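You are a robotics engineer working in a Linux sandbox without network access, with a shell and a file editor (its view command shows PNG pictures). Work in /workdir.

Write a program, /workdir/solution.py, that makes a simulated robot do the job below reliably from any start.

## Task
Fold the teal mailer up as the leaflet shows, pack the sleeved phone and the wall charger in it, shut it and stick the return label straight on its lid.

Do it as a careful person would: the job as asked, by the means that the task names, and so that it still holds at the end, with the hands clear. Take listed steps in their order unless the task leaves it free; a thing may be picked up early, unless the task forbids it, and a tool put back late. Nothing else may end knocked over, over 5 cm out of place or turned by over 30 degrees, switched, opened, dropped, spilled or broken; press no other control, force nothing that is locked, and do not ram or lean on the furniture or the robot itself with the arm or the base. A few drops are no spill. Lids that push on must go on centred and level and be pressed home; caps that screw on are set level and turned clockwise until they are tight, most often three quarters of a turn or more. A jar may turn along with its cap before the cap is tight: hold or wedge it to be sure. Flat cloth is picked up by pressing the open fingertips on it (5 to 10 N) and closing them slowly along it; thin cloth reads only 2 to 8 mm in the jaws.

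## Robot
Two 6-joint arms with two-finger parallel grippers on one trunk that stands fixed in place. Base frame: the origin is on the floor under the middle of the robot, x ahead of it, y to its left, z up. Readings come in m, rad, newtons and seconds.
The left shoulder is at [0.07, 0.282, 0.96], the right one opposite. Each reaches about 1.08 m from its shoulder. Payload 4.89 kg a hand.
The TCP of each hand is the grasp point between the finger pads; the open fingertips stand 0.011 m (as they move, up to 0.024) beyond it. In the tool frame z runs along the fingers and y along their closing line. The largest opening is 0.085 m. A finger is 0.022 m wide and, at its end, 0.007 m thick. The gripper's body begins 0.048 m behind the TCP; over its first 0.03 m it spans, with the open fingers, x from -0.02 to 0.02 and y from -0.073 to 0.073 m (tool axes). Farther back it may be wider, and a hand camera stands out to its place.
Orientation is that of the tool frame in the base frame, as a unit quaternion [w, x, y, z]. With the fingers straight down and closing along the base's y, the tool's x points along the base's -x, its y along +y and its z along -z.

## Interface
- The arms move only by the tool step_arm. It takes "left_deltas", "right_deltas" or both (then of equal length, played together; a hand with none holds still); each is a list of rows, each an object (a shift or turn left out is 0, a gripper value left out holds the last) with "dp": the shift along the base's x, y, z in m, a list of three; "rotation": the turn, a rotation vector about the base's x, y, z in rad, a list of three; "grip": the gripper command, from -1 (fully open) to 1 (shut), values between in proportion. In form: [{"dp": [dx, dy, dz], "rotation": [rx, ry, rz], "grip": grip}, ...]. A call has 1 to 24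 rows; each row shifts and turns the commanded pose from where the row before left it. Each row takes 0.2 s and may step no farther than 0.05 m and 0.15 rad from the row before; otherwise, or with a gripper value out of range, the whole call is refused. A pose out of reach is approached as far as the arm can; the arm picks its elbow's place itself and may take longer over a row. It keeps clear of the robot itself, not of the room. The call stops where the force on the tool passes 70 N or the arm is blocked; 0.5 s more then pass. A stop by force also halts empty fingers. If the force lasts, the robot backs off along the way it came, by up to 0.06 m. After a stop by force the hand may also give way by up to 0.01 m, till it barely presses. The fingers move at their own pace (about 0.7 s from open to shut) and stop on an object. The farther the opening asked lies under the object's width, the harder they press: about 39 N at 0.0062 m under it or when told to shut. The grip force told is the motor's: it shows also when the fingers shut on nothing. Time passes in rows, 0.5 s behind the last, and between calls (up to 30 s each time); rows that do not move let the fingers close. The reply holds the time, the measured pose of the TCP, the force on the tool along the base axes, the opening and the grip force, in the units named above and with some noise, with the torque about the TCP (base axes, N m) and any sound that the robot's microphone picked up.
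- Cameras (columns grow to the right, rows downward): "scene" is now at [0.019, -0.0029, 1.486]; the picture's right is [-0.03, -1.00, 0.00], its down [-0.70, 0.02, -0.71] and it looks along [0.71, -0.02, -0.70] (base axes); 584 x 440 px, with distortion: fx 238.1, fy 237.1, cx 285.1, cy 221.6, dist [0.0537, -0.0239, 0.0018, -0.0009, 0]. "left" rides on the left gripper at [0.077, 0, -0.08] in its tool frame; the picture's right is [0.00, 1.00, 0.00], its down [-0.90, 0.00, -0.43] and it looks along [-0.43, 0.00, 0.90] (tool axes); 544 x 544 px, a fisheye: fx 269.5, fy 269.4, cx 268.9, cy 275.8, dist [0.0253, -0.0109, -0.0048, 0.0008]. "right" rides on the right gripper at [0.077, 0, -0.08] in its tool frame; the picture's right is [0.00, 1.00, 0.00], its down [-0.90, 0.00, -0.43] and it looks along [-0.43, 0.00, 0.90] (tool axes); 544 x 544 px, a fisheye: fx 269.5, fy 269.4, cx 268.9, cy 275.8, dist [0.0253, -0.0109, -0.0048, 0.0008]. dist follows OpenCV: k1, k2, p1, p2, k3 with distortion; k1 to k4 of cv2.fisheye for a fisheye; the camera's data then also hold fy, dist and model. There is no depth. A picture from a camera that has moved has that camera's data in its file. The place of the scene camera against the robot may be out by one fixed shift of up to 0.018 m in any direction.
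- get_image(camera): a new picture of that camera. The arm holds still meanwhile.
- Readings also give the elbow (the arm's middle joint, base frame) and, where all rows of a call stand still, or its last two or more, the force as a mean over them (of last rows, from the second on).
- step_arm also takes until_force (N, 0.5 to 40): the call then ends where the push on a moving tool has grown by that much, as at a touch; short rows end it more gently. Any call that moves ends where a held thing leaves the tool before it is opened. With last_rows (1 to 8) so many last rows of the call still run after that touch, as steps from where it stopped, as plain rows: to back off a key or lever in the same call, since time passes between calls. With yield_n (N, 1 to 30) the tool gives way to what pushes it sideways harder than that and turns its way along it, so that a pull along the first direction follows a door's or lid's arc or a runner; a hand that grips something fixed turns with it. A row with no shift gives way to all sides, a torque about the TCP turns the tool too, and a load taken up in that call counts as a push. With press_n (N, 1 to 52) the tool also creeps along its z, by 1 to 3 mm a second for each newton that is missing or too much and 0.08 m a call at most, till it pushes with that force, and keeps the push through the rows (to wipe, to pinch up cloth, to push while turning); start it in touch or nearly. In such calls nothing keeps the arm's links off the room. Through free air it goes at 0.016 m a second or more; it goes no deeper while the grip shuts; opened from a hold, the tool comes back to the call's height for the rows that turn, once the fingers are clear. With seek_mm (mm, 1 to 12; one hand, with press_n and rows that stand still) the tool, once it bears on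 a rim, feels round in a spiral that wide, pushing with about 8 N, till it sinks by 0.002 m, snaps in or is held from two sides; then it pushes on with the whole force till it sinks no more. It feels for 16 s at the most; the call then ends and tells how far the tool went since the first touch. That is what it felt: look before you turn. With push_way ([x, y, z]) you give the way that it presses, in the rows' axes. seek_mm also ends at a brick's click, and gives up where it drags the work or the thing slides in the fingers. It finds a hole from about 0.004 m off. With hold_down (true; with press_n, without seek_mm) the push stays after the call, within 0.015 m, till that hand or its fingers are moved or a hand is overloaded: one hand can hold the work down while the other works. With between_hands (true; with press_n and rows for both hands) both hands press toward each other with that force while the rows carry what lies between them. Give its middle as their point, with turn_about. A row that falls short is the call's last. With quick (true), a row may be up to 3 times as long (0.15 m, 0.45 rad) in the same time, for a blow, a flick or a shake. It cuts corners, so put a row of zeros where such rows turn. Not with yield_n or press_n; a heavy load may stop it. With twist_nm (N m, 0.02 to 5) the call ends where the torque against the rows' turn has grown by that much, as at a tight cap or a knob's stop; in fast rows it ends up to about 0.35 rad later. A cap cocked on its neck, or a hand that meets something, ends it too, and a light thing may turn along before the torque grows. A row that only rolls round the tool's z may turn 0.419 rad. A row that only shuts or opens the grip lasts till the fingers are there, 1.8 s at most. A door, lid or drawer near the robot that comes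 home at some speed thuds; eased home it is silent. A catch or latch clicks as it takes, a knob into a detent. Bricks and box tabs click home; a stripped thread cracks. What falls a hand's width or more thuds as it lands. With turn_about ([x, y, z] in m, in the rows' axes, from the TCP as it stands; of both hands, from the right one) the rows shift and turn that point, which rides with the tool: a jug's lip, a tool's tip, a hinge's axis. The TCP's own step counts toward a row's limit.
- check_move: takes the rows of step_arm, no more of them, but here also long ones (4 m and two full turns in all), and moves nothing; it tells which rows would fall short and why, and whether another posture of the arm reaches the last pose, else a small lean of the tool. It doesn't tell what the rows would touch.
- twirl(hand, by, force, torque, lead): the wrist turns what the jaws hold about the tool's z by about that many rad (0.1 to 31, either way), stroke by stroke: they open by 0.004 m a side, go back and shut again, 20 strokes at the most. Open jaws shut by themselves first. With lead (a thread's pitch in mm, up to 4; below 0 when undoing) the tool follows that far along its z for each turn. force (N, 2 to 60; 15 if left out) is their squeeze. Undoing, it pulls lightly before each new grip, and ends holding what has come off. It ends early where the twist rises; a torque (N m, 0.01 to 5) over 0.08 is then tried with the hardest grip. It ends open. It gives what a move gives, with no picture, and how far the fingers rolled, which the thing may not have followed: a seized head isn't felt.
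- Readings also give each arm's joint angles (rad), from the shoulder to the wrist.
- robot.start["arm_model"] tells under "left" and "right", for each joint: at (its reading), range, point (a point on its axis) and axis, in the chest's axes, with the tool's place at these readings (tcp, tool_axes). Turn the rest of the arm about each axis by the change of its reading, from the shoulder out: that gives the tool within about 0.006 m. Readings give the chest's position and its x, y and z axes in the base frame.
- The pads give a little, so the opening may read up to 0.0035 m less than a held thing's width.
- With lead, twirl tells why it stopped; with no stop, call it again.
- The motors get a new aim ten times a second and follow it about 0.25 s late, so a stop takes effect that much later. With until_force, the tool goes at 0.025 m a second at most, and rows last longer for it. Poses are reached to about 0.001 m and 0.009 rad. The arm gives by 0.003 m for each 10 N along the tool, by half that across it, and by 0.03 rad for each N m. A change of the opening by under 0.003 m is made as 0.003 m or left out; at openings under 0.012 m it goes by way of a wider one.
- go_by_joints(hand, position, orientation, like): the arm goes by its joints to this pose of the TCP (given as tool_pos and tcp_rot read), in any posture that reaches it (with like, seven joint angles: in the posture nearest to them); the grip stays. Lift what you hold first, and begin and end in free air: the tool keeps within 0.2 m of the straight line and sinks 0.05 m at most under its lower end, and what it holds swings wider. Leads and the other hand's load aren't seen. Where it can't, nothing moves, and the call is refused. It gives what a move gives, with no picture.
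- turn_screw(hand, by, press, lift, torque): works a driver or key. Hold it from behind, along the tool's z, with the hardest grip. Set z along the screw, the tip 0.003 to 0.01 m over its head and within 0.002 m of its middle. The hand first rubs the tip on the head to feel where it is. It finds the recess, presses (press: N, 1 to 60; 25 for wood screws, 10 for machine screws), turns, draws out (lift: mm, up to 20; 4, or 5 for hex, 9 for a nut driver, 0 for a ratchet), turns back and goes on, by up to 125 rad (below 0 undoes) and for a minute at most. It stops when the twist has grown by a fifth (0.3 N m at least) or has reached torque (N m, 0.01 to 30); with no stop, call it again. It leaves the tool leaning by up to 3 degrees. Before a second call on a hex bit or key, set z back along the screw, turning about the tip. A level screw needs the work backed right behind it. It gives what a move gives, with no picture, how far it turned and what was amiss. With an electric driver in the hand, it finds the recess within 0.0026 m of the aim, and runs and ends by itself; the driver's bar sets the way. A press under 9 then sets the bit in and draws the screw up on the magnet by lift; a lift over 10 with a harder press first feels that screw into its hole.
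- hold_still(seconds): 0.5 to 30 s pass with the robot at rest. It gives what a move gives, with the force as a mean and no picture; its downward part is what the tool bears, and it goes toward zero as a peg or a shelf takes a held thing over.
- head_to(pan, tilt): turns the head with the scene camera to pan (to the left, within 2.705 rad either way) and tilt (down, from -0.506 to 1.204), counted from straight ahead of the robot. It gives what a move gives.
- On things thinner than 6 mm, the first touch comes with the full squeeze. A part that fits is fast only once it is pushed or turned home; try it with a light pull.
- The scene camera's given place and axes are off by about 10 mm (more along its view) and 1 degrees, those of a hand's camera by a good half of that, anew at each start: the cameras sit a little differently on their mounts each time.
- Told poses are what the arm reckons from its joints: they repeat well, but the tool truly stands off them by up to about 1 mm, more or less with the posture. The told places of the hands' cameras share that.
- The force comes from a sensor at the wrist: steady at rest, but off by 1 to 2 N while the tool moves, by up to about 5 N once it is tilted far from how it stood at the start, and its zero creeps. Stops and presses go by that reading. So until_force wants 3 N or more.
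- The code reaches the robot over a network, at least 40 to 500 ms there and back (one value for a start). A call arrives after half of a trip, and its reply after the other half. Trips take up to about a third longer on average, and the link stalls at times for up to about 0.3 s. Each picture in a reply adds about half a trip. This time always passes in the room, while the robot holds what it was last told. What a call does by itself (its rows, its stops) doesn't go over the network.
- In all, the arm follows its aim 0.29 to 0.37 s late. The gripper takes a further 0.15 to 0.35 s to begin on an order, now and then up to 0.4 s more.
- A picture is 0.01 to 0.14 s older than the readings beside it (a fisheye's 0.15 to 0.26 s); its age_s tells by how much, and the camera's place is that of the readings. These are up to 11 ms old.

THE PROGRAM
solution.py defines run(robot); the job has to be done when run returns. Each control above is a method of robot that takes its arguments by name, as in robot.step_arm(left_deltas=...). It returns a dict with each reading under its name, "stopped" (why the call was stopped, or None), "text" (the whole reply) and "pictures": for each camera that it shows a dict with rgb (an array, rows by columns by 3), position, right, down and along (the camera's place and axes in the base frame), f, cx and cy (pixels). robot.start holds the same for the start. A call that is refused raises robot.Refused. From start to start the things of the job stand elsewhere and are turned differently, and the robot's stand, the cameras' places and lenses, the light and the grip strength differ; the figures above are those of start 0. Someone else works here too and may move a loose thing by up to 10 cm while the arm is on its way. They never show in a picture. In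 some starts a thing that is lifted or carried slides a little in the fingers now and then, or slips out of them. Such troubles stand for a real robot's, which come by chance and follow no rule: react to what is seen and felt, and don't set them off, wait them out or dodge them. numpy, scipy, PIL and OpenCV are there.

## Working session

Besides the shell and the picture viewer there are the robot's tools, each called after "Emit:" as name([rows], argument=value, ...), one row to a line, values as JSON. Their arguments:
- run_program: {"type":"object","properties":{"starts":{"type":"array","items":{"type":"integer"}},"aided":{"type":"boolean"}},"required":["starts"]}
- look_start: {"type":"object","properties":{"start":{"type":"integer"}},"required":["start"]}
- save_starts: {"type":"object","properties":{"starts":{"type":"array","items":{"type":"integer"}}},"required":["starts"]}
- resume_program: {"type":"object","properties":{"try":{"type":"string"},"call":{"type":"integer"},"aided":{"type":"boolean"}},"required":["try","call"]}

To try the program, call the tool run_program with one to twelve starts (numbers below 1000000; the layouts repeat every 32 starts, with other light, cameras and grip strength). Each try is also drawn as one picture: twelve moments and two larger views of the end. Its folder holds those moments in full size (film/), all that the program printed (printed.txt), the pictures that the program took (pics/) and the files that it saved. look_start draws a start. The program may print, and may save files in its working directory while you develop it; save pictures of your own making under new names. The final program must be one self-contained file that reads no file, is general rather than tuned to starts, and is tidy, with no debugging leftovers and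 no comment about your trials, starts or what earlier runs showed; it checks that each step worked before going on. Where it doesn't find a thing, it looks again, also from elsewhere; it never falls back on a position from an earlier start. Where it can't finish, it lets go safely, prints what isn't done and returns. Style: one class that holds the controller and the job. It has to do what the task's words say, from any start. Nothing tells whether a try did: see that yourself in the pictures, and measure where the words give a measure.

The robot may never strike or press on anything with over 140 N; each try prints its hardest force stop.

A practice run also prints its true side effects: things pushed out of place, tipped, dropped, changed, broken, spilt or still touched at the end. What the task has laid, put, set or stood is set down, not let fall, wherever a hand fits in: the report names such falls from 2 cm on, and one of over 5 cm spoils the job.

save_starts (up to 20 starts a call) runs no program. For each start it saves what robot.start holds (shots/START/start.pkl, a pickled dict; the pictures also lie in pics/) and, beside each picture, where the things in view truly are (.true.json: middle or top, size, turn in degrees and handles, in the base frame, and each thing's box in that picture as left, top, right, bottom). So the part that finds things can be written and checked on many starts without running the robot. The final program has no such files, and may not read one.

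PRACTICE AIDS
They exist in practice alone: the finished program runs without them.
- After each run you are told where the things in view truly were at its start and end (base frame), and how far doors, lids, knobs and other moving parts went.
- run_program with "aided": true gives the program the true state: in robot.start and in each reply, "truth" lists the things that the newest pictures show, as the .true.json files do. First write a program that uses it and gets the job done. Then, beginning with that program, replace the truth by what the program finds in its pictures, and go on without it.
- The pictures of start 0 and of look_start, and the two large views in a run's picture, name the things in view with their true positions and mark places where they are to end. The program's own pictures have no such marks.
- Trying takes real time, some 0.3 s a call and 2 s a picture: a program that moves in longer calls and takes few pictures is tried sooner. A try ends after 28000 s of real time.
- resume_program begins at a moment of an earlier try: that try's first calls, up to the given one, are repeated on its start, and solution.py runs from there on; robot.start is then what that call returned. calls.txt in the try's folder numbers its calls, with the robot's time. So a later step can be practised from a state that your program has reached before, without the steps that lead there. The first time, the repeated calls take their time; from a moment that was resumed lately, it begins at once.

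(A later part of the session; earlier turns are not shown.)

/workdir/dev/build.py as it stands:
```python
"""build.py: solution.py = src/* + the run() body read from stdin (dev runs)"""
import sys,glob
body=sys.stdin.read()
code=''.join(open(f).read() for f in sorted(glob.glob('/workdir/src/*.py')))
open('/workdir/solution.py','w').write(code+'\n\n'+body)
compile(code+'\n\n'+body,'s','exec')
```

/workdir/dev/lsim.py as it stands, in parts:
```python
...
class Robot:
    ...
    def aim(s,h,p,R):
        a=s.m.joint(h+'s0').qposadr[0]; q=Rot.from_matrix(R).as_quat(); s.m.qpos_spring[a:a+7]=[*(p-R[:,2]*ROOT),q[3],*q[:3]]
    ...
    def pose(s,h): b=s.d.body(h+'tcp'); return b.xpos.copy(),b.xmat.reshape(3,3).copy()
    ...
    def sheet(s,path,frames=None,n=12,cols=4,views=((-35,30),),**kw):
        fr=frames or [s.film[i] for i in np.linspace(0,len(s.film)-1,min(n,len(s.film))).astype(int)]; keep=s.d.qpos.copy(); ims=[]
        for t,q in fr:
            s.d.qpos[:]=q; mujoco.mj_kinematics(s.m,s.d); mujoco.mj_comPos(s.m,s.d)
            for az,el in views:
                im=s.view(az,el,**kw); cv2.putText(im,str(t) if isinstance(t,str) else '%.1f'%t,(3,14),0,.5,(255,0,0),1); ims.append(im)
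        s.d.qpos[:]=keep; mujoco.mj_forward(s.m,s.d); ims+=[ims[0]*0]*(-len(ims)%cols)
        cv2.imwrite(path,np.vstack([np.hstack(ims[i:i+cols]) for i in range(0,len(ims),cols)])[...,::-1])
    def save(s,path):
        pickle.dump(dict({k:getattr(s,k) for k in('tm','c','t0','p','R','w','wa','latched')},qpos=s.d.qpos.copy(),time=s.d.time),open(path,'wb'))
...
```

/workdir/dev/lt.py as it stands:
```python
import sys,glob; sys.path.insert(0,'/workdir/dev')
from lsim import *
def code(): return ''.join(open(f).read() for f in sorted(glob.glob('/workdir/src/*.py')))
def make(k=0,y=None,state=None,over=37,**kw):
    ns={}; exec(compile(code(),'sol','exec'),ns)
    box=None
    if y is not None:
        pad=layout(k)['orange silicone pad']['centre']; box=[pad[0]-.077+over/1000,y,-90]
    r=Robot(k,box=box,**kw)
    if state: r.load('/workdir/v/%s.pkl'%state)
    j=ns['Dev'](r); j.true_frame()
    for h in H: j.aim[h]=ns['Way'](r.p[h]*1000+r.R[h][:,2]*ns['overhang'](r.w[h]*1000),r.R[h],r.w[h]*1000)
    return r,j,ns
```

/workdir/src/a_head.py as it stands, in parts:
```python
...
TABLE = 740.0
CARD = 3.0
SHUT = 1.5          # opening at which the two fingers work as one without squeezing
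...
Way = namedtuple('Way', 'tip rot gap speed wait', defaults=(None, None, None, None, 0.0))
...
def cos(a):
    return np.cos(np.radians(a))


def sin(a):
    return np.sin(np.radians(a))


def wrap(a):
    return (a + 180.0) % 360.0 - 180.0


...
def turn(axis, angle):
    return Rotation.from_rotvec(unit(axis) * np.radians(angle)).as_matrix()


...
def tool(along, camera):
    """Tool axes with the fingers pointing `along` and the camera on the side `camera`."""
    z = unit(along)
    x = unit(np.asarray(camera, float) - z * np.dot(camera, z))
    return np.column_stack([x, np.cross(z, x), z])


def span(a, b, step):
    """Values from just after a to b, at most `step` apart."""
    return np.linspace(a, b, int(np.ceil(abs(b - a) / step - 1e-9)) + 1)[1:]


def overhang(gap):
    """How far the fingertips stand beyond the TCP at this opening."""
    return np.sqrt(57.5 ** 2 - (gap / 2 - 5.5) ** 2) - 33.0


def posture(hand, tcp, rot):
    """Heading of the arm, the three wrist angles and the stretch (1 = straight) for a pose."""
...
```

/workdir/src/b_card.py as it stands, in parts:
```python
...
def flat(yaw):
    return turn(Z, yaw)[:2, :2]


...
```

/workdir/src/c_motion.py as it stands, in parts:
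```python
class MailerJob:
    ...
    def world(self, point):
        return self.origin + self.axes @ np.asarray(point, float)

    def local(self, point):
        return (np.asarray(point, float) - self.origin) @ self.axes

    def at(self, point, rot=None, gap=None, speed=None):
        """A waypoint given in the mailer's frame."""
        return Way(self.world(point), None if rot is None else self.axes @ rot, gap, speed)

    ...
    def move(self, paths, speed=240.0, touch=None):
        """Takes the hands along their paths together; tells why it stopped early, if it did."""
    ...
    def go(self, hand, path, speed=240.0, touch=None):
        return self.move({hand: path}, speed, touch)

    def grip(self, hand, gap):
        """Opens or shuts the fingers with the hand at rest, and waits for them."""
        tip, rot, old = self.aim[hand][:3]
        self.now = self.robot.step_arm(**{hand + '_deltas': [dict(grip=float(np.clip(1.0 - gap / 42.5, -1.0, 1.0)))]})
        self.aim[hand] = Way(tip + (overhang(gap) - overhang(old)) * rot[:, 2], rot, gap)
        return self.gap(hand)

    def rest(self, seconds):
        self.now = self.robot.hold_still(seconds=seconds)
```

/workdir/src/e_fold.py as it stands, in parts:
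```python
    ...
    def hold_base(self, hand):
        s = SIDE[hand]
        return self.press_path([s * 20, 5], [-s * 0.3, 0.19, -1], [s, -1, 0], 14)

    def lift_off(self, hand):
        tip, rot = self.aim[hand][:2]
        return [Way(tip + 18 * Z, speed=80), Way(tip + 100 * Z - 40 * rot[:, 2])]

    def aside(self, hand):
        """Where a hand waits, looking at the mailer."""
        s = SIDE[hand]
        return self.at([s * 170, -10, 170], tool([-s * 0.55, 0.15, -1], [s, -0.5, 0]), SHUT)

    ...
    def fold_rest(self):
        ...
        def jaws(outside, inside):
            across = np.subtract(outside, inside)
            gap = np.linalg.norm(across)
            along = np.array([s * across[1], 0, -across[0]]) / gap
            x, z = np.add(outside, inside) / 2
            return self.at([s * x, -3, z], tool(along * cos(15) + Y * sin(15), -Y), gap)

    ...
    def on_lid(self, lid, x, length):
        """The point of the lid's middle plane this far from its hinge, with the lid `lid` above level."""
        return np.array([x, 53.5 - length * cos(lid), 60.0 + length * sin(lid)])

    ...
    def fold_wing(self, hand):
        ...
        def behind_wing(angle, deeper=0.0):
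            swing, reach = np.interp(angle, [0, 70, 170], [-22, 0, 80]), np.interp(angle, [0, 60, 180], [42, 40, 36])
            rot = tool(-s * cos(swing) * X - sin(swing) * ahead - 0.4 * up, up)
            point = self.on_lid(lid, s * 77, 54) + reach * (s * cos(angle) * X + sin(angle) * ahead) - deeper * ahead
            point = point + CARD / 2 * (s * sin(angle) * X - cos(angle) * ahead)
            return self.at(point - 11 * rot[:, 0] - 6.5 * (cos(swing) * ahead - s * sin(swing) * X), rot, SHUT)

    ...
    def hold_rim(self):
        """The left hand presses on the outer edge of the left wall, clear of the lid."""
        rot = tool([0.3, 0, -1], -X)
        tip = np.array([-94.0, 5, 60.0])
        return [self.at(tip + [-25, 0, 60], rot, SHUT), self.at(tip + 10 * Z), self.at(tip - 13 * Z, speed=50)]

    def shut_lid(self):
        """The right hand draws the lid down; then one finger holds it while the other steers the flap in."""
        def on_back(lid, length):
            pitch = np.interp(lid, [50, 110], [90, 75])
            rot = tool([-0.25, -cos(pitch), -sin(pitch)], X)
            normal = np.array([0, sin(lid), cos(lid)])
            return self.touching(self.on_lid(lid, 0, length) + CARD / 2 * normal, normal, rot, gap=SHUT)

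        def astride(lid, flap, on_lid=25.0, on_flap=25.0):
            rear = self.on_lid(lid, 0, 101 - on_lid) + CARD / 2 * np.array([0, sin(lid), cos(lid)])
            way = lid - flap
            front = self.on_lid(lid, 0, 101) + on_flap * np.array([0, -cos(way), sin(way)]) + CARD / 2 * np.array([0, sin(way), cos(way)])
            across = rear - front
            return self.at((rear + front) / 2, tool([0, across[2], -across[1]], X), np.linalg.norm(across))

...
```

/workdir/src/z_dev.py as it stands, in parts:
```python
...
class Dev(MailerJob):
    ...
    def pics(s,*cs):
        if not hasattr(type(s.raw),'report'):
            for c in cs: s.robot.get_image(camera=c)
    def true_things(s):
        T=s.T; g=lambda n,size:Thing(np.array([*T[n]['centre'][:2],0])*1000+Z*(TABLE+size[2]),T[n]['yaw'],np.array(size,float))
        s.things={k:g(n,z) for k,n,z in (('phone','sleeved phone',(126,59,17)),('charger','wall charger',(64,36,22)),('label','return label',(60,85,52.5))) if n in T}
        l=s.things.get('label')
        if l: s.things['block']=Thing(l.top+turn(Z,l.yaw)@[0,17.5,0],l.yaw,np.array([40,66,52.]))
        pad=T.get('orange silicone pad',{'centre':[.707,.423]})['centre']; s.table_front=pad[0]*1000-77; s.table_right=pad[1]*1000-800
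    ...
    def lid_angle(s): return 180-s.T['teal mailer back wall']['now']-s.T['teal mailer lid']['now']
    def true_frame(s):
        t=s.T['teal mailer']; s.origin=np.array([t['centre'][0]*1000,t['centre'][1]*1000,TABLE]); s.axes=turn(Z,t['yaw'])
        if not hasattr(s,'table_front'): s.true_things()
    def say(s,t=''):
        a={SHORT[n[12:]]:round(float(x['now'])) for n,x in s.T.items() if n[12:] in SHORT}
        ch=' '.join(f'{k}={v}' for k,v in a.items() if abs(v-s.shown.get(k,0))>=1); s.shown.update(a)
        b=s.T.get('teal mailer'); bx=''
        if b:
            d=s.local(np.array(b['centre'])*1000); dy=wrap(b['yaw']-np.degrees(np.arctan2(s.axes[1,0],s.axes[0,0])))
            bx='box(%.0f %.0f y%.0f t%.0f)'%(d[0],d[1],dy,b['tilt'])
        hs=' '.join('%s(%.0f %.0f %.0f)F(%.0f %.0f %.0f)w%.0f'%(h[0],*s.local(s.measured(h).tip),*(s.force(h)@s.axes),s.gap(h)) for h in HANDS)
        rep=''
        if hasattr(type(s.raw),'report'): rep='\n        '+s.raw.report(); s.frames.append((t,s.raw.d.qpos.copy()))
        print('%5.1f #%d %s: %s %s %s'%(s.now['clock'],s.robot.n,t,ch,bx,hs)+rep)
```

View /workdir/v/a.png

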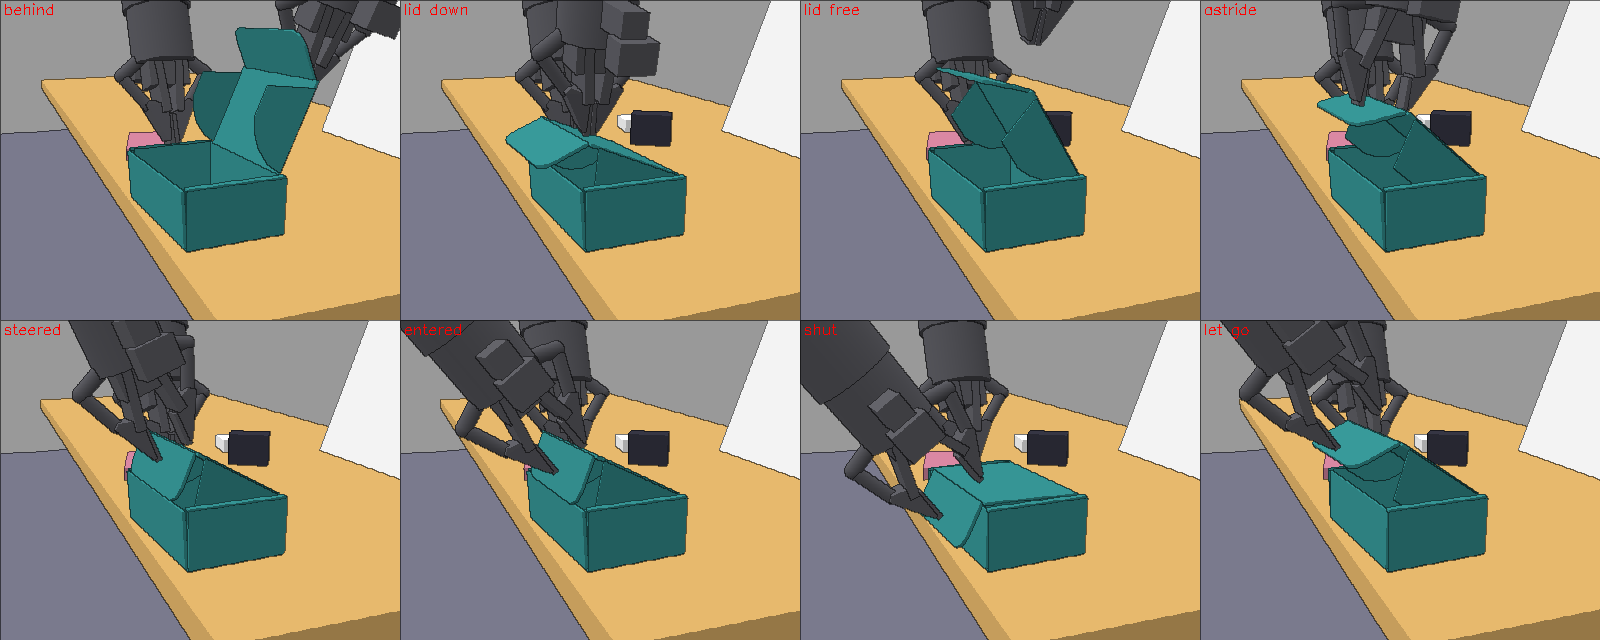

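```bash
cd /workdir; python3 - <<'E'
p='src/e_fold.py'; t=open(p).read()
t=t.replace("rot = tool(-s * cos(swing) * X - sin(swing) * ahead - 0.4 * up, up)","rot = tool(-s * cos(swing) * X - sin(swing) * ahead - 0.7 * up, -up)")
t=t.replace("return self.at(point - 11 * rot[:, 0] - 6.5","return self.at(point + 11 * rot[:, 0] - 6.5")
t=t.replace("[-s * 0.3, 0.19, -1], [s, -1, 0], 14)","[-s * 0.3, 0.26, -1], [s, -1, 0], 14)")
a=t.index("        def astride(")
t=t[:a]+'''        def jaws(rear, front):
            across = rear - front
            return self.at((rear + front) / 2, tool([0, across[2], -across[1]], X), np.linalg.norm(across))

        def lid_spot(lid):
            return self.on_lid(lid, 0, 76) + CARD / 2 * np.array([0, sin(lid), cos(lid)])

        def astride(lid, flap):
            way = lid - flap
            return jaws(lid_spot(lid), self.on_lid(lid, 0, 101) + 35 * np.array([0, -cos(way), sin(way)])
                        + CARD / 2 * np.array([0, sin(way), cos(way)]))

        def pressing(lid):
            return jaws(lid_spot(lid), lid_spot(lid) + [0, -54, -12])

        lid = self.lid_angle()
        start = on_back(lid + 12, 92)
        self.move({'left': self.hold_rim(), 'right': [Way(start.tip + self.axes @ [130, -60, 70], start.rot, SHUT),
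                                                      Way(start.tip + self.axes @ [30, 0, 70]), start]})
        self.say('behind')
        self.go('right', [on_back(a, np.interp(a, [60, 110], [78, 92])) for a in span(lid + 12, 22, 10)] + [Way(wait=1.5)], 90)
        self.say('lid down')
        self.go('right', [on_back(a, 78) for a in span(22, 75, 20)] + [self.at([0, 35, 185])], 150)
        self.say('lid free')
        self.find_box()
        above = astride(50, 57)
        self.go('right', [Way(above.tip + 50 * Z + 25 * self.axes[:, 1], self.axes @ tool(-Z, X), above.gap),
                          Way(above.tip + 25 * Z + 20 * self.axes[:, 1]), astride(44, 66)._replace(speed=70)])
        self.say('astride')
        self.go('right', [astride(a, f) for a, f in ((42, 80), (40, 95), (37, 108), (33, 120))], 40)
        self.say('steered')
        self.go('right', [astride(a, f) for a, f in ((27, 120), (22, 118))], 40)
        self.say('entered')
        self.go('right', [jaws(lid_spot(21), lid_spot(21) + [0, -38, -18]), pressing(20)] + [pressing(a) for a in span(20, -6, 4)] + [Way(wait=2.0)], 40)
        self.say('shut')
        self.go('right', [Way(self.aim['right'].tip + 25 * Z, speed=50), Way(self.aim['right'].tip + 80 * Z)])
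        self.say('let go')
'''
open(p,'w').write(t)
open('src/f_pack.py','w').write('''
    # ------------------------------------------------------------------ packing

    def room(self, way, ignore):
        """The least distance between the hand at a waypoint and the things on the table."""
        points = hand_points(way)
        return min(distance_to_thing(thing, points) for name, thing in self.things.items() if name not in ignore)

    def plan_grip(self, name):
        """The grip of the left hand with the most room and the least lean that the arm can reach."""
        thing, best = self.things[name], None
        phone = name == 'phone'
        for quarter in (0, 180) if phone else (0, 90, 180, 270):
            ahead = turn(Z, thing.yaw + quarter)[:, 0]
            width = thing.size[0 if quarter % 180 else 1]
            for lean in (14, 24, 34) if phone else (0, 12, 24, 34):
                for spare in (22, 12):
                    tip = np.array([*thing.top[:2], TABLE + 4 + 11 * sin(lean)]) - 42 * phone * ahead
                    way = Way(tip, tool(sin(lean) * ahead - cos(lean) * Z, -ahead), min(85.0, width + spare))
                    room = min(self.room(way._replace(tip=tip + rise * Z), [name]) for rise in (0, 20, 40))
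                    angles, stretch = posture('left', tip + 60 * Z, way.rot)
                    score = min(room, 12) + 0.1 * spare - 0.05 * lean - 0.01 * width \\
                        - 400 * max(0, stretch - 0.95) - 0.3 * max(0, abs(angles[3]) - 110)
                    if best is None or score > best[0]:
                        best = score, way, ahead, width, room, stretch
        print('grip', name, best[0], best[2:])
        return best[1:4]

    def pack(self, name):
        thing = self.things[name]
        way, ahead, width = self.plan_grip(name)
        self.go('left', [Way(way.tip + 130 * Z, way.rot, way.gap), Way(way.tip + 25 * Z), way._replace(speed=80)])
        self.say('at ' + name)
        self.grip('left', width - 9)
        self.say('gripped')
        held = self.aim['left']._replace(gap=width)
        held = held._replace(tip=held.tip + (overhang(width) - overhang(width - 9)) * held.rot[:, 2])
        taken = np.column_stack([ahead, np.cross(Z, ahead), Z])
        if name == 'phone':
            # The hand cannot follow it down between the walls: the far end is set on the floor first.
            lie = turn(Y, 14)
            foot = np.array([60.0, 1.0, CARD]) - lie @ [63, 0, 0]
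        else:
            lie = np.eye(3) if width < 50 else turn(Z, 90)
            foot = np.array([0.0, 4.0, CARD + self.things['phone'].size[2]])
        change = self.axes @ lie @ taken.T
        tip = self.world(foot) + change @ (self.aim['left'].tip - [*thing.top[:2], TABLE])
        self.carrying = name
        self.go('left', [Way(self.aim['left'].tip + 20 * Z, speed=80), Way(self.aim['left'].tip + 130 * Z)], 200)
        self.say('lifted')
        self.go('left', [Way(tip + self.axes @ [-110, -35, 115], change @ held.rot), Way(tip + self.axes @ [0, -28, 100]),
                         Way(tip + self.axes @ [0, -8, 55]), Way(tip + 25 * Z), Way(tip + 8 * Z, speed=60)], 200)
        self.say('over the floor')
        self.go('left', [Way(tip - 2 * Z)], 25, touch=4)
        self.say('down')
        self.carrying = None
        self.grip('left', width + 5)
        self.say('let go')
        self.go('left', [Way(tip + 25 * Z, speed=80), Way(tip + self.axes @ [0, -10, 55]), Way(tip + self.axes @ [0, -30, 100]),
                         Way(tip + self.axes @ [-100, -35, 130])])
        self.say('packed')
''')
p='src/b_card.py'; t=open(p).read()
t+='''

def distance_to_thing(thing, points):
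    """How far the nearest of these points lies from a thing that stands on the table."""
    beside = np.abs((points[:, :2] - thing.top[:2]) @ flat(thing.yaw)) - thing.size[:2] / 2
    out = np.column_stack([beside, points[:, 2] - thing.top[2]])
    return (np.linalg.norm(np.maximum(out, 0), axis=1) + np.minimum(out.max(1), 0)).min()


def hand_points(way):
    """Points on the outside of a hand and its camera."""
    half = way.gap / 2
    outline = [(0, half + 7, 11), (17, half + 14, 12), (34, half + 23, 13), (51, half + 31, 14),
               (70, 48 + half / 2, 14), (88, 61 + half / 4, 14), (40, half, 20), (65, half / 2 + 10, 20)]
    points = [(a * x, b * y, -up) for up, y, x in outline for a in (-1, 0, 1) for b in (-1, 1)]
    points += [(40 * cos(a), 40 * sin(a), -up) for a in range(0, 360, 45) for up in (88, 120, 160)]
    points += [(x, y, -up) for x in (65, 95) for y in (-19, 19) for up in (88, 125)]
    return way.tip + np.array(points) @ way.rot.T
'''
open(p,'w').write(t)
p='src/z_dev.py'; t=open(p).read()
t=t.replace("        hs=' '.join(","""        for n in('sleeved phone','wall charger','return label'):
            x=s.T.get(n)
            if x:
                d=s.local(np.array(x['centre'])*1000); v=(*d,wrap(x['yaw']-s.pose()[2]),x.get('tilt',0))
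                if n in s.shown and np.abs(np.array(x['centre'])*1000-s.shown[n]).max()>1.5: bx+=' %s(%.0f %.0f %.0f y%.0f t%.0f)'%(n.split()[1][:5],*v); del s.shown[n]
                s.shown.setdefault(n,np.array(x['centre'])*1000)
        hs=' '.join(""")
open(p,'w').write(t)
E
cat > dev/t2.py <<'E'
from lt import *
r,j,ns=make(0,y=-0.15,over=16,state='s1_0')
j.fold_rest(); r.save('/workdir/v/s2_0.pkl'); j.frames.clear()
j.pack('phone'); j.pack('charger'); j.find_box(); r.save('/workdir/v/s3_0.pkl')
j.shut_lid()
r.sheet('/workdir/v/a.png',[j.frames[i] for i in (3,4,5,11)]+j.frames[-8:],cols=4,views=((-60,25),),size=400,dist=.6)
E
cd dev; python3 t2.py | grep -v "^$" | awk 'NR>6' | grep -v -A1 "raised\|half\|clicked" | head -120
```

```text
147.8 #5 behind: rW=1 box(0 -0 y-0 t0) l(-15 6 5)F(-0 0 23)w1 r(118 97 90)F(0 0 0)w1
        l.pad-base:23
153.2 #6 wing over: Lid=-48 rW=157 box(-2 3 y3 t0) l(-17 7 5)F(-1 1 23)w1 r(51 79 98)F(2 -1 2)w1
        l.pad-base:24 r.fol-rW:1 r.pad-rW:9
156.6 #7 wing: Lid=-26 rW=93 box(-2 3 y3 t0) l(-16 7 5)F(-1 0 23)w1 r(155 23 134)F(0 0 0)w2
        l.pad-base:23 r.pad-rW:3
165.6 #10 ready: lBE=92 box(-1 1 y0 t0) l(-235 -51 -24)F(0 0 0)w1 r(18 7 5)F(2 -2 24)w1
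        l.pad-base:23 r.pad-base:15
170.2 #11 up: lO=84 lT=6 lI=6 rW=92 box(-1 1 y-0 t0) l(-100 -8 102)F(-1 -0 -1)w1 r(18 8 5)F(1 -1 23)w1
        r.pad-base:15 l.fol-lI:2 l.pad-lI:1
175.0 #12 over: F=89 B=90 lO=89 lT=66 lI=48 lW=-3 box(-1 2 y0 t0) l(-43 -8 53)F(1 0 3)w1 r(17 8 5)F(1 -0 23)w1
        r.pad-base:15 l.pad-lI:5
177.2 #13 raised: lO=42 lT=28 lI=16 lW=-2 box(-1 2 y0 t0) l(-190 -20 130)F(0 0 0)w2 r(17 8 6)F(1 -0 23)w1
        r.pad-base:15 l.pad-lI:3
180.2 #14 raised: B=91 lO=88 lT=35 lI=21 box(0 0 y0 t0) l(-76 -3 66)F(-3 -0 1)w56 r(18 7 6)F(1 -0 23)w1
        r.pad-base:15 l.pad-lI:2 l.pad-lO:3
183.4 #15 half: B=90 Lid=-25 lFE=94 lO=89 lT=72 lI=81 box(0 0 y0 t0) l(-74 -2 18)F(-0 0 4)w32 r(18 7 6)F(0 -0 23)w1
        r.pad-base:15 l.pad-lO:5 l.pad-lI:3
   >> sound: a click
185.6 #16 shut: B=91 lFE=89 lBE=89 lT=85 lI=94 box(0 -0 y0 t0) l(-85 -3 18)F(0 1 -6)w10 r(18 7 6)F(0 -0 23)w1
        r.pad-base:14 l.pad-lO:6 l.pad-lI:15
187.0 #17 clicked:  box(0 -0 y0 t0) l(-85 -2 16)F(-2 -2 19)w10 r(18 7 5)F(0 -0 22)w1
        r.pad-base:15 l.pad-lO:9 l.pad-lI:15
191.2 #19 pressed: lT=84 lI=89 lW=-1 rW=91 box(0 0 y0 t0) l(-84 -2 62)F(-1 -3 26)w2 r(18 7 5)F(0 0 22)w1
        r.pad-base:15 l.pad-lO:9 l.pad-lI:14 l.pad-lT:26
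192.2 #20 locked:  box(0 0 y0 t0) l(-85 -10 100)F(0 0 0)w2 r(18 7 6)F(0 -0 23)w1
        r.pad-base:15 l.pad-lT:26
197.2 #21 behind:  box(-0 -0 y-0 t0) l(-118 97 90)F(0 0 0)w1 r(17 7 6)F(0 -0 23)w1
        r.pad-base:15
202.6 #22 wing over: Lid=-50 lW=163 rW=93 box(1 0 y-0 t0) l(-51 79 98)F(-2 -2 2)w1 r(18 7 6)F(1 0 23)w1
        r.pad-base:15 l.fol-lW:2 r.drv-rW:2 r.outer-rW:2 l.pad-lW:4
206.0 #23 wing: Lid=-27 lW=97 box(1 0 y-0 t0) l(-155 23 134)F(0 0 0)w2 r(18 7 6)F(0 -0 23)w1
        r.pad-base:14 l.pad-lW:3
207.8 #24 drawn in: Lid=-24 lW=96 box(-2 45 y4 t0) l(-155 23 134)F(0 0 0)w2 r(14 56 5)F(0 -6 13)w1
        r.pad-base:17 r.drv-rW:2
grip phone 12.91 (array([0.3, 1. , 0. ]), np.float64(59.0), np.float64(71.88923044836423), np.float64(0.7542059121521737))
216.6 #27 at phone: F=88 rW=92 box(-0 -0 y-0 t0) l(-264 27 7)F(0 0 0)w81 r(164 -77 170)F(0 0 0)w2
        r.pad-base:13 r.drv-rW:1 r.outer-rW:0
217.7 #28 gripped:  box(0 -0 y-0 t0) l(-265 27 1)F(0 0 2)w59 r(164 -77 170)F(0 0 0)w2
        l.pad-table:2 l.pad-phone:10
219.3 #29 lifted:  box(0 -0 y-0 t0) phone(-303 40 136 y161 t1) l(-265 27 129)F(0 -0 -2)w59 r(164 -77 170)F(0 0 0)w2
        l.pad-table:1 l.pad-phone:9
226.1 #31 over the floor:  box(4 -0 y-0 t2) phone(0 1 32 y0 t16) l(-41 1 36)F(-0 -0 -1)w59 r(164 -77 170)F(0 0 0)w2
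        l.pad-phone:10 l.outer-Lid:1
   >> touch: the push has grown
226.9 #32 down:  box(3 2 y-2 t0) phone(0 1 28 y0 t16) l(-41 1 32)F(-1 -1 3)w59 r(164 -77 170)F(0 0 0)w2
        l.outer-Lid:2 l.pad-phone:9
227.8 #33 let go: Lid=-31 box(3 2 y-2 t0) phone(-3 0 11 y0 t0) l(-40 1 33)F(-0 -0 2)w64 r(164 -77 170)F(0 0 0)w2
        l.outer-Lid:3 l.pad-phone:9 l.fol-F:3
230.0 #34 packed: Lid=-28 box(3 2 y-2 t0) l(-140 -34 155)F(0 0 0)w64 r(164 -77 170)F(0 0 0)w2
        l.fol-F:1 l.outer-Lid:2
grip charger 13.84 (array([-0.1, -1. ,  0. ]), np.float64(36.0), np.float64(55.053873016808446), np.float64(0.9247073722839577))
233.2 #35 at charger:  box(3 2 y-2 t0) l(-398 242 3)F(0 0 0)w58 r(164 -77 170)F(0 0 0)w2
        
234.2 #36 gripped:  box(3 2 y-2 t0) l(-398 242 -1)F(0 0 0)w35 r(164 -77 170)F(0 0 0)w2
        l.pad-charger:19
235.8 #37 lifted: Lid=-27 box(3 2 y-2 t0) charg(-398 242 141 y-11 t0) l(-398 242 129)F(0 -0 -0)w35 r(164 -77 170)F(0 0 0)w2
        l.pad-charger:19
240.0 #38 over the floor: rW=91 box(3 2 y-2 t0) charg(0 4 39 y-0 t0) l(0 4 27)F(-0 0 -0)w35 r(164 -77 170)F(0 0 0)w2
        l.pad-charger:20
241.0 #39 down:  box(3 2 y-2 t0) charg(0 4 31 y-0 t0) l(0 4 19)F(0 0 4)w35 r(164 -77 170)F(0 0 0)w2
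        l.pad-charger:19
241.9 #40 let go:  box(3 3 y-2 t0) l(0 4 18)F(-0 -1 2)w41 r(164 -77 170)F(0 0 0)w2
        l.pad-charger:19 l.outer-Lid:4 l.pad-phone:1
244.1 #41 packed: lW=95 box(3 4 y-2 t0) l(-99 -31 148)F(0 0 0)w41 r(164 -77 170)F(0 0 0)w2
        l.outer-Lid:1 l.pad-phone:1
246.7 #42 behind:  box(0 0 y0 t0) l(-94 5 58)F(-5 0 25)w1 r(0 118 127)F(0 0 0)w1
        l.pad-lT:7
251.1 #43 lid down: Lid=64 box(2 -1 y-0 t0) phone(-4 -2 11 y1 t0) charg(-1 2 31 y1 t0) l(-93 5 57)F(-5 -0 24)w1 r(0 -15 96)F(1 1 2)w1
        l.pad-lT:6 r.fol-Tuck:1 r.fol-Lid:2 r.pad-Lid:2
252.7 #44 lid free: B=92 Lid=28 box(3 -1 y-0 t0) l(-93 5 57)F(-5 -0 24)w1 r(-0 35 185)F(0 0 0)w2
        r.pad-Lid:2 l.pad-lT:6
254.7 #45 astride: Lid=47 Tuck=56 box(1 0 y-0 t0) l(-96 6 57)F(-5 -0 23)w1 r(1 -27 117)F(0 -0 1)w52
        l.pad-lT:6 r.pad-Tuck:1
256.9 #46 steered: F=87 Lid=58 Tuck=116 box(2 1 y0 t0) phone(-4 -1 11 y2 t0) charg(-1 3 31 y2 t0) l(-96 6 57)F(-5 0 23)w1 r(1 -25 92)F(1 -5 3)w34
        r.pad-Tuck:6 l.pad-lT:6
258.1 #47 entered: Lid=67 Tuck=115 rW=92 box(2 2 y0 t0) l(-96 6 57)F(-4 1 22)w1 r(1 -29 77)F(1 -4 2)w35
        r.pad-Tuck:5 l.pad-lT:6
263.3 #48 shut: Lid=91 Tuck=88 rW=95 box(3 2 y0 t0) phone(-3 -0 11 y2 t0) charg(0 4 31 y2 t0) l(-96 6 55)F(-4 0 20)w1 r(1 -49 49)F(1 -1 3)w55
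        r.pad-Tuck:4 l.pad-lT:6 r.pad-Lid:3 l.pad-lO:5
264.9 #49 let go:  box(4 2 y1 t0) l(-96 6 55)F(-4 0 19)w1 r(0 -49 127)F(0 0 0)w55
        r.pad-Lid:3 l.pad-lO:5
```

View /workdir/v/a.png

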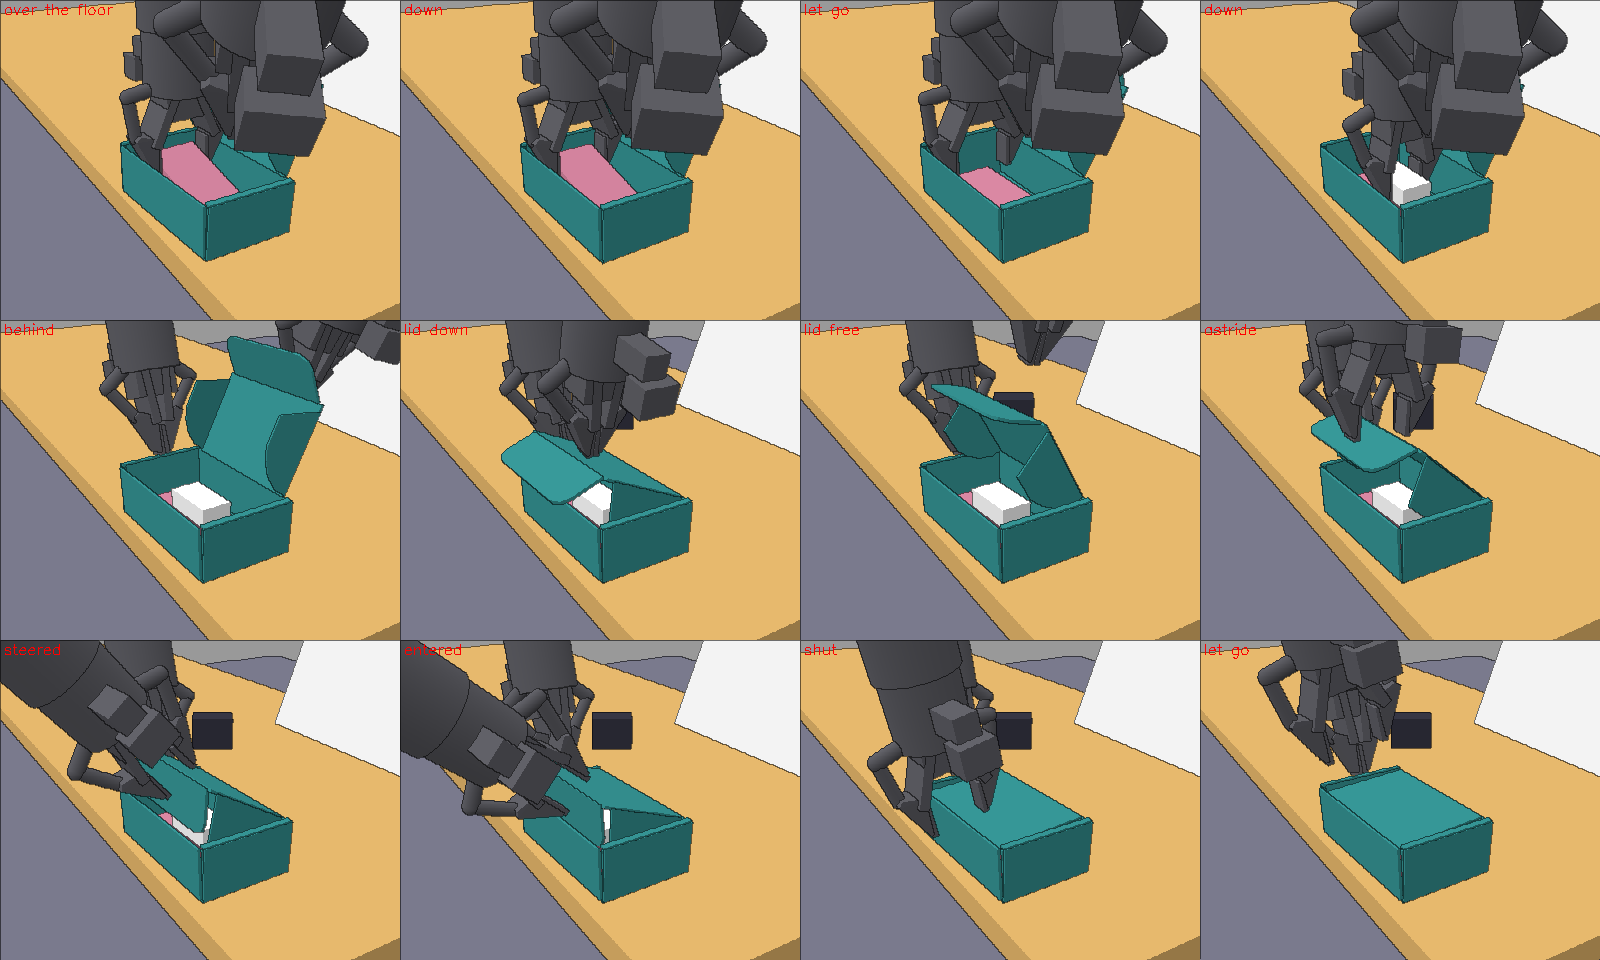

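```bash
cd /workdir; python3 - <<'E'
p='src/f_pack.py'; t=open(p).read()
t=t.replace("""                    way = Way(tip, tool(sin(lean) * ahead - cos(lean) * Z, -ahead), min(85.0, width + spare))
                    room = min(self.room(way._replace(tip=tip + rise * Z), [name]) for rise in (0, 20, 40))
""","""                    rot, gap = tool(sin(lean) * ahead - cos(lean) * Z, -ahead), min(85.0, width + spare)
                    way = Way(tip - (overhang(width) - overhang(gap)) * rot[:, 2], rot, gap)
                    room = min(self.room(way._replace(tip=way.tip + rise * Z), [name]) for rise in (0, 20, 40))
""")
t=t.replace("""        held = self.aim['left']._replace(gap=width)
        held = held._replace(tip=held.tip + (overhang(width) - overhang(width - 9)) * held.rot[:, 2])
""","").replace("change @ held.rot","change @ way.rot").replace("[60.0, 1.0, CARD]","[62.0, -1.0, CARD]").replace("[0.0, 4.0, CARD +","[0.0, -1.0, CARD +")
t=t.replace("width - 9","width - 10")
open(p,'w').write(t)
E
python3 dev/build.py <<'EOF'
def run(robot):
    j=Dev(robot); j.pics('scene'); j.true_frame(); j.table_front=630
    j.aim['left']=j.aim['left']._replace(tip=j.aim['left'].tip)
    say=j.say
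    def s2(t):
        say(t)
        if t in('flap','wing','packed','lid free','entered'): j.pics('scene','right')
    j.say=s2
    j.move({'left':[j.hold_base('left')[-1]._replace(rot=None)]})
    j.fold_rest(); j.pics('left'); j.true_things()
    j.pack('phone'); j.find_box(); j.pack('charger'); j.find_box()
    j.shut_lid(); j.pics('scene','left','right')
    j.move({'left':j.lift_off('left')+[j.aside('left')],'right':[j.aside('right')]}); j.pics('scene','left','right'); j.say('clear')
    j.rest(5); j.say('later')
EOF
```

```text
(no output)
```

Emit:
resume_program(try="036_start0", call=61, aided=true)

```text
start 0: the program ran to its end; ended at 327 s after 83 calls; force stops 0; side effects: none; picture: runs/038_start0/film.png
truly, at the start (base frame, m): teal mailer middle [0.759, -0.109, 0.741], turned -109.0 degrees; sleeved phone middle [0.713, 0.157, 0.748], turned 75.0 degrees; teal mailer inside top [0.763, -0.111, 0.743], turned -109.0 degrees; wall charger middle [0.907, 0.265, 0.751], turned -97.0 degrees; return label middle [0.878, 0.15, 0.793], turned -120.0 degrees; teal mailer right front ear middle [0.648, -0.186, 0.741], turned to -0.0 degrees (shut 90.0, open 0.0); teal mailer right inner wall middle [0.701, -0.281, 0.741], turned to 0.0 degrees (shut 90.0, open 0.0); teal mailer right wall top middle [0.711, -0.251, 0.741], turned to 0.0 degrees (shut 90.0, open 0.0); teal mailer right outer wall middle [0.721, -0.221, 0.741], turned to -0.0 degrees (shut 90.0, open 0.0); orange silicone pad middle [0.707, 0.423, 0.753], turned -90.0 degrees; teal mailer right back ear middle [0.8, -0.237, 0.741], turned to 0.0 degrees (shut 90.0, open 0.0); teal mailer front wall middle [0.682, -0.083, 0.741], turned to 0.0 degrees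 (shut 90.0, open 0.0); pressure plate middle [0.795, 0.423, 0.755], turned -90.0 degrees; grey press parts mat middle [0.811, 0.423, 0.745], turned -90.0 degrees; brass thumb nut middle [0.717, 0.524, 0.748], turned -90.0 degrees; teal mailer back wall middle [0.836, -0.135, 0.741], turned to -0.0 degrees (shut 90.0, open 0.0)
truly, at the end (base frame, m): return label middle [0.878, 0.15, 0.793], turned -120.0 degrees; teal mailer right wall top middle [0.718, -0.248, 0.799], turned to 93.0 degrees (shut 90.0, open 0.0); teal mailer left wall top middle [0.698, -0.079, 0.799], turned to 93.5 degrees (shut 90.0, open 0.0); teal mailer right outer wall middle [0.718, -0.251, 0.771], turned to 89.5 degrees (shut 90.0, open 0.0); teal mailer left outer wall middle [0.697, -0.075, 0.771], turned to 89.5 degrees (shut 90.0, open 0.0); teal mailer right lid wing middle [0.718, -0.24, 0.776], turned to 88.9 degrees (shut 90.0, open 0.0); teal mailer left lid wing middle [0.7, -0.087, 0.776], turned to 90.5 degrees (shut 90.0, open 0.0); teal mailer right inner wall middle [0.717, -0.244, 0.771], turned to 86.3 degrees (shut 90.0, open 0.0); teal mailer left inner wall middle [0.698, -0.082, 0.771], turned to 85.7 degrees (shut 90.0, open 0.0); teal mailer lid middle [0.708, -0.163, 0.797], turned to 91.5 degrees (shut 90.0, open 0.0); teal mailer front wall middle [0.655, -0.169, 0.77], turned to 89.3 degrees (shut 90.0, open 0.0); teal mailer tuck flap middle [0.658, -0.169, 0.769], turned to 88.0 degrees (shut 90.0, open 0.0); steel label block middle [0.893, 0.141, 0.766], turned -120.0 degrees; orange silicone pad middle [0.707, 0.423, 0.753], turned -90.0 degrees
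truly, parts that move: teal mailer right front ear turns from 90 (shut) to 0 (open) degrees: -0 at the start, -0 to 90.1 on the way, 89.5 at the end; teal mailer right inner wall turns from 90 (shut) to 0 (open) degrees: 0 at the start, 0 to 110.1 on the way, 86.3 at the end; teal mailer right wall top turns from 90 (shut) to 0 (open) degrees: 0 at the start, 0 to 94.5 on the way, 93 at the end; teal mailer right outer wall turns from 90 (shut) to 0 (open) degrees: -0 at the start, -0 to 90.1 on the way, 89.5 at the end; teal mailer right back ear turns from 90 (shut) to 0 (open) degrees: 0 at the start, 0 to 89.5 on the way, 89.4 at the end; teal mailer front wall turns from 90 (shut) to 0 (open) degrees: 0 at the start, 0 to 89.4 on the way, 89.3 at the end; teal mailer back wall turns from 90 (shut) to 0 (open) degrees: -0 at the start, -0 to 91.3 on the way, 91.1 at the end; teal mailer left front ear turns from 90 (shut) to 0 (open) degrees: 89.1 at the start, 89 to 90.2 on the way, 89.4 at the end
box(0 0 y0 t0) phone(-305 54 139 y157 t0) l(-266 37 138)F(0 1 -2)w59 r(162 -75 170)F(-1 0 1)w0
271.8 #46 over the floor: lW=91 box(12 1 y-1 t0) phone(4 -2 35 y0 t14) l(-37 -2 44)F(1 0 -1)w59 r(162 -75 170)F(-0 0 1)w0
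272.9 #47 down:  box(12 3 y-1 t0) phone(4 -2 24 y0 t14) l(-37 -2 33)F(0 0 -1)w59 r(162 -75 170)F(-0 0 1)w0
274.3 #48 let go: B=89 Lid=-12 lW=90 rBE=89 box(11 4 y-2 t0) phone(3 -1 11 y1 t0) l(-37 -2 35)F(1 0 -0)w64 r(162 -75 170)F(-0 0 1)w0
276.6 #49 packed: Lid=-11 box(11 4 y-2 t0) l(-137 -37 163)F(1 0 -0)w64 r(162 -75 171)F(-1 0 1)w0
grip charger 13.84 (array([-0.1, -1. ,  0. ]), np.float64(36.0), np.float64(55.053873016831055), np.float64(0.924707372284069))
280.5 #53 at charger:  box(0 0 y0 t0) l(-404 244 9)F(0 0 0)w58 r(154 -73 171)F(-1 0 1)w0
281.9 #54 gripped:  box(0 0 y0 t0) l(-404 244 5)F(0 1 1)w36 r(154 -73 171)F(-1 1 1)w0
283.6 #55 lifted:  box(0 0 y0 t0) charg(-404 243 141 y-13 t0) l(-404 243 136)F(1 0 -1)w36 r(154 -73 171)F(-0 1 1)w0
288.1 #56 over the floor:  box(0 0 y0 t0) charg(1 -1 38 y0 t3) l(1 -1 34)F(1 1 -0)w36 r(154 -73 171)F(0 1 1)w0
   >> stopped in row 2 (left hand): the force on the tool changed by as much as was asked; the commanded pose now lies on the row's line, as far along as the tool got
289.6 #57 down:  box(0 0 y0 t0) charg(1 -1 33 y0 t3) l(1 -1 28)F(1 1 1)w36 r(154 -73 171)F(0 0 1)w0
291.0 #58 let go:  box(0 0 y0 t0) charg(1 -1 31 y0 t0) l(1 -2 29)F(1 0 0)w41 r(154 -73 171)F(0 1 1)w0
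293.4 #59 packed:  box(0 0 y0 t0) l(-100 -36 153)F(1 -0 -0)w41 r(154 -73 171)F(-1 1 1)w0
296.4 #63 behind:  box(0 0 y0 t0) l(-93 6 58)F(0 -3 21)w0 r(-0 99 141)F(1 1 0)w0
300.8 #64 lid down: B=91 Lid=64 box(0 0 y0 t0) l(-93 6 58)F(1 -2 21)w0 r(1 -17 96)F(-0 2 2)w0
303.5 #65 lid free: Lid=34 box(0 0 y0 t0) l(-93 6 58)F(0 -3 22)w0 r(-0 35 184)F(-0 1 0)w0
305.9 #69 astride: rFE=90 Lid=52 Tuck=46 rBE=90 box(0 0 y0 t0) l(-93 6 58)F(0 -2 21)w0 r(-0 -26 116)F(1 1 1)w54
308.3 #70 steered: B=88 rFE=89 Lid=65 Tuck=115 box(0 0 y1 t0) l(-93 6 58)F(1 -1 21)w0 r(-1 -24 92)F(-1 -4 3)w34
309.6 #71 entered: Lid=76 Tuck=114 box(0 1 y1 t0) l(-93 6 58)F(1 -2 21)w0 r(-1 -29 77)F(0 -4 2)w33
315.2 #74 shut: B=91 rFE=90 Lid=92 Tuck=88 rBE=89 box(0 1 y1 t0) l(-93 6 58)F(1 -2 21)w0 r(-0 -48 50)F(0 -0 7)w57
316.9 #75 let go:  box(0 1 y1 t0) l(-93 6 58)F(0 -2 21)w0 r(-1 -48 127)F(-1 0 -0)w56
320.7 #82 clear:  box(0 1 y1 t0) l(-170 -10 171)F(2 -0 1)w0 r(170 -10 169)F(-0 1 1)w0
326.6 #83 later:  box(0 1 y1 t0) l(-170 -10 171)F(2 -0 1)w0 r(170 -10 169)F(0 1 1)w0
```

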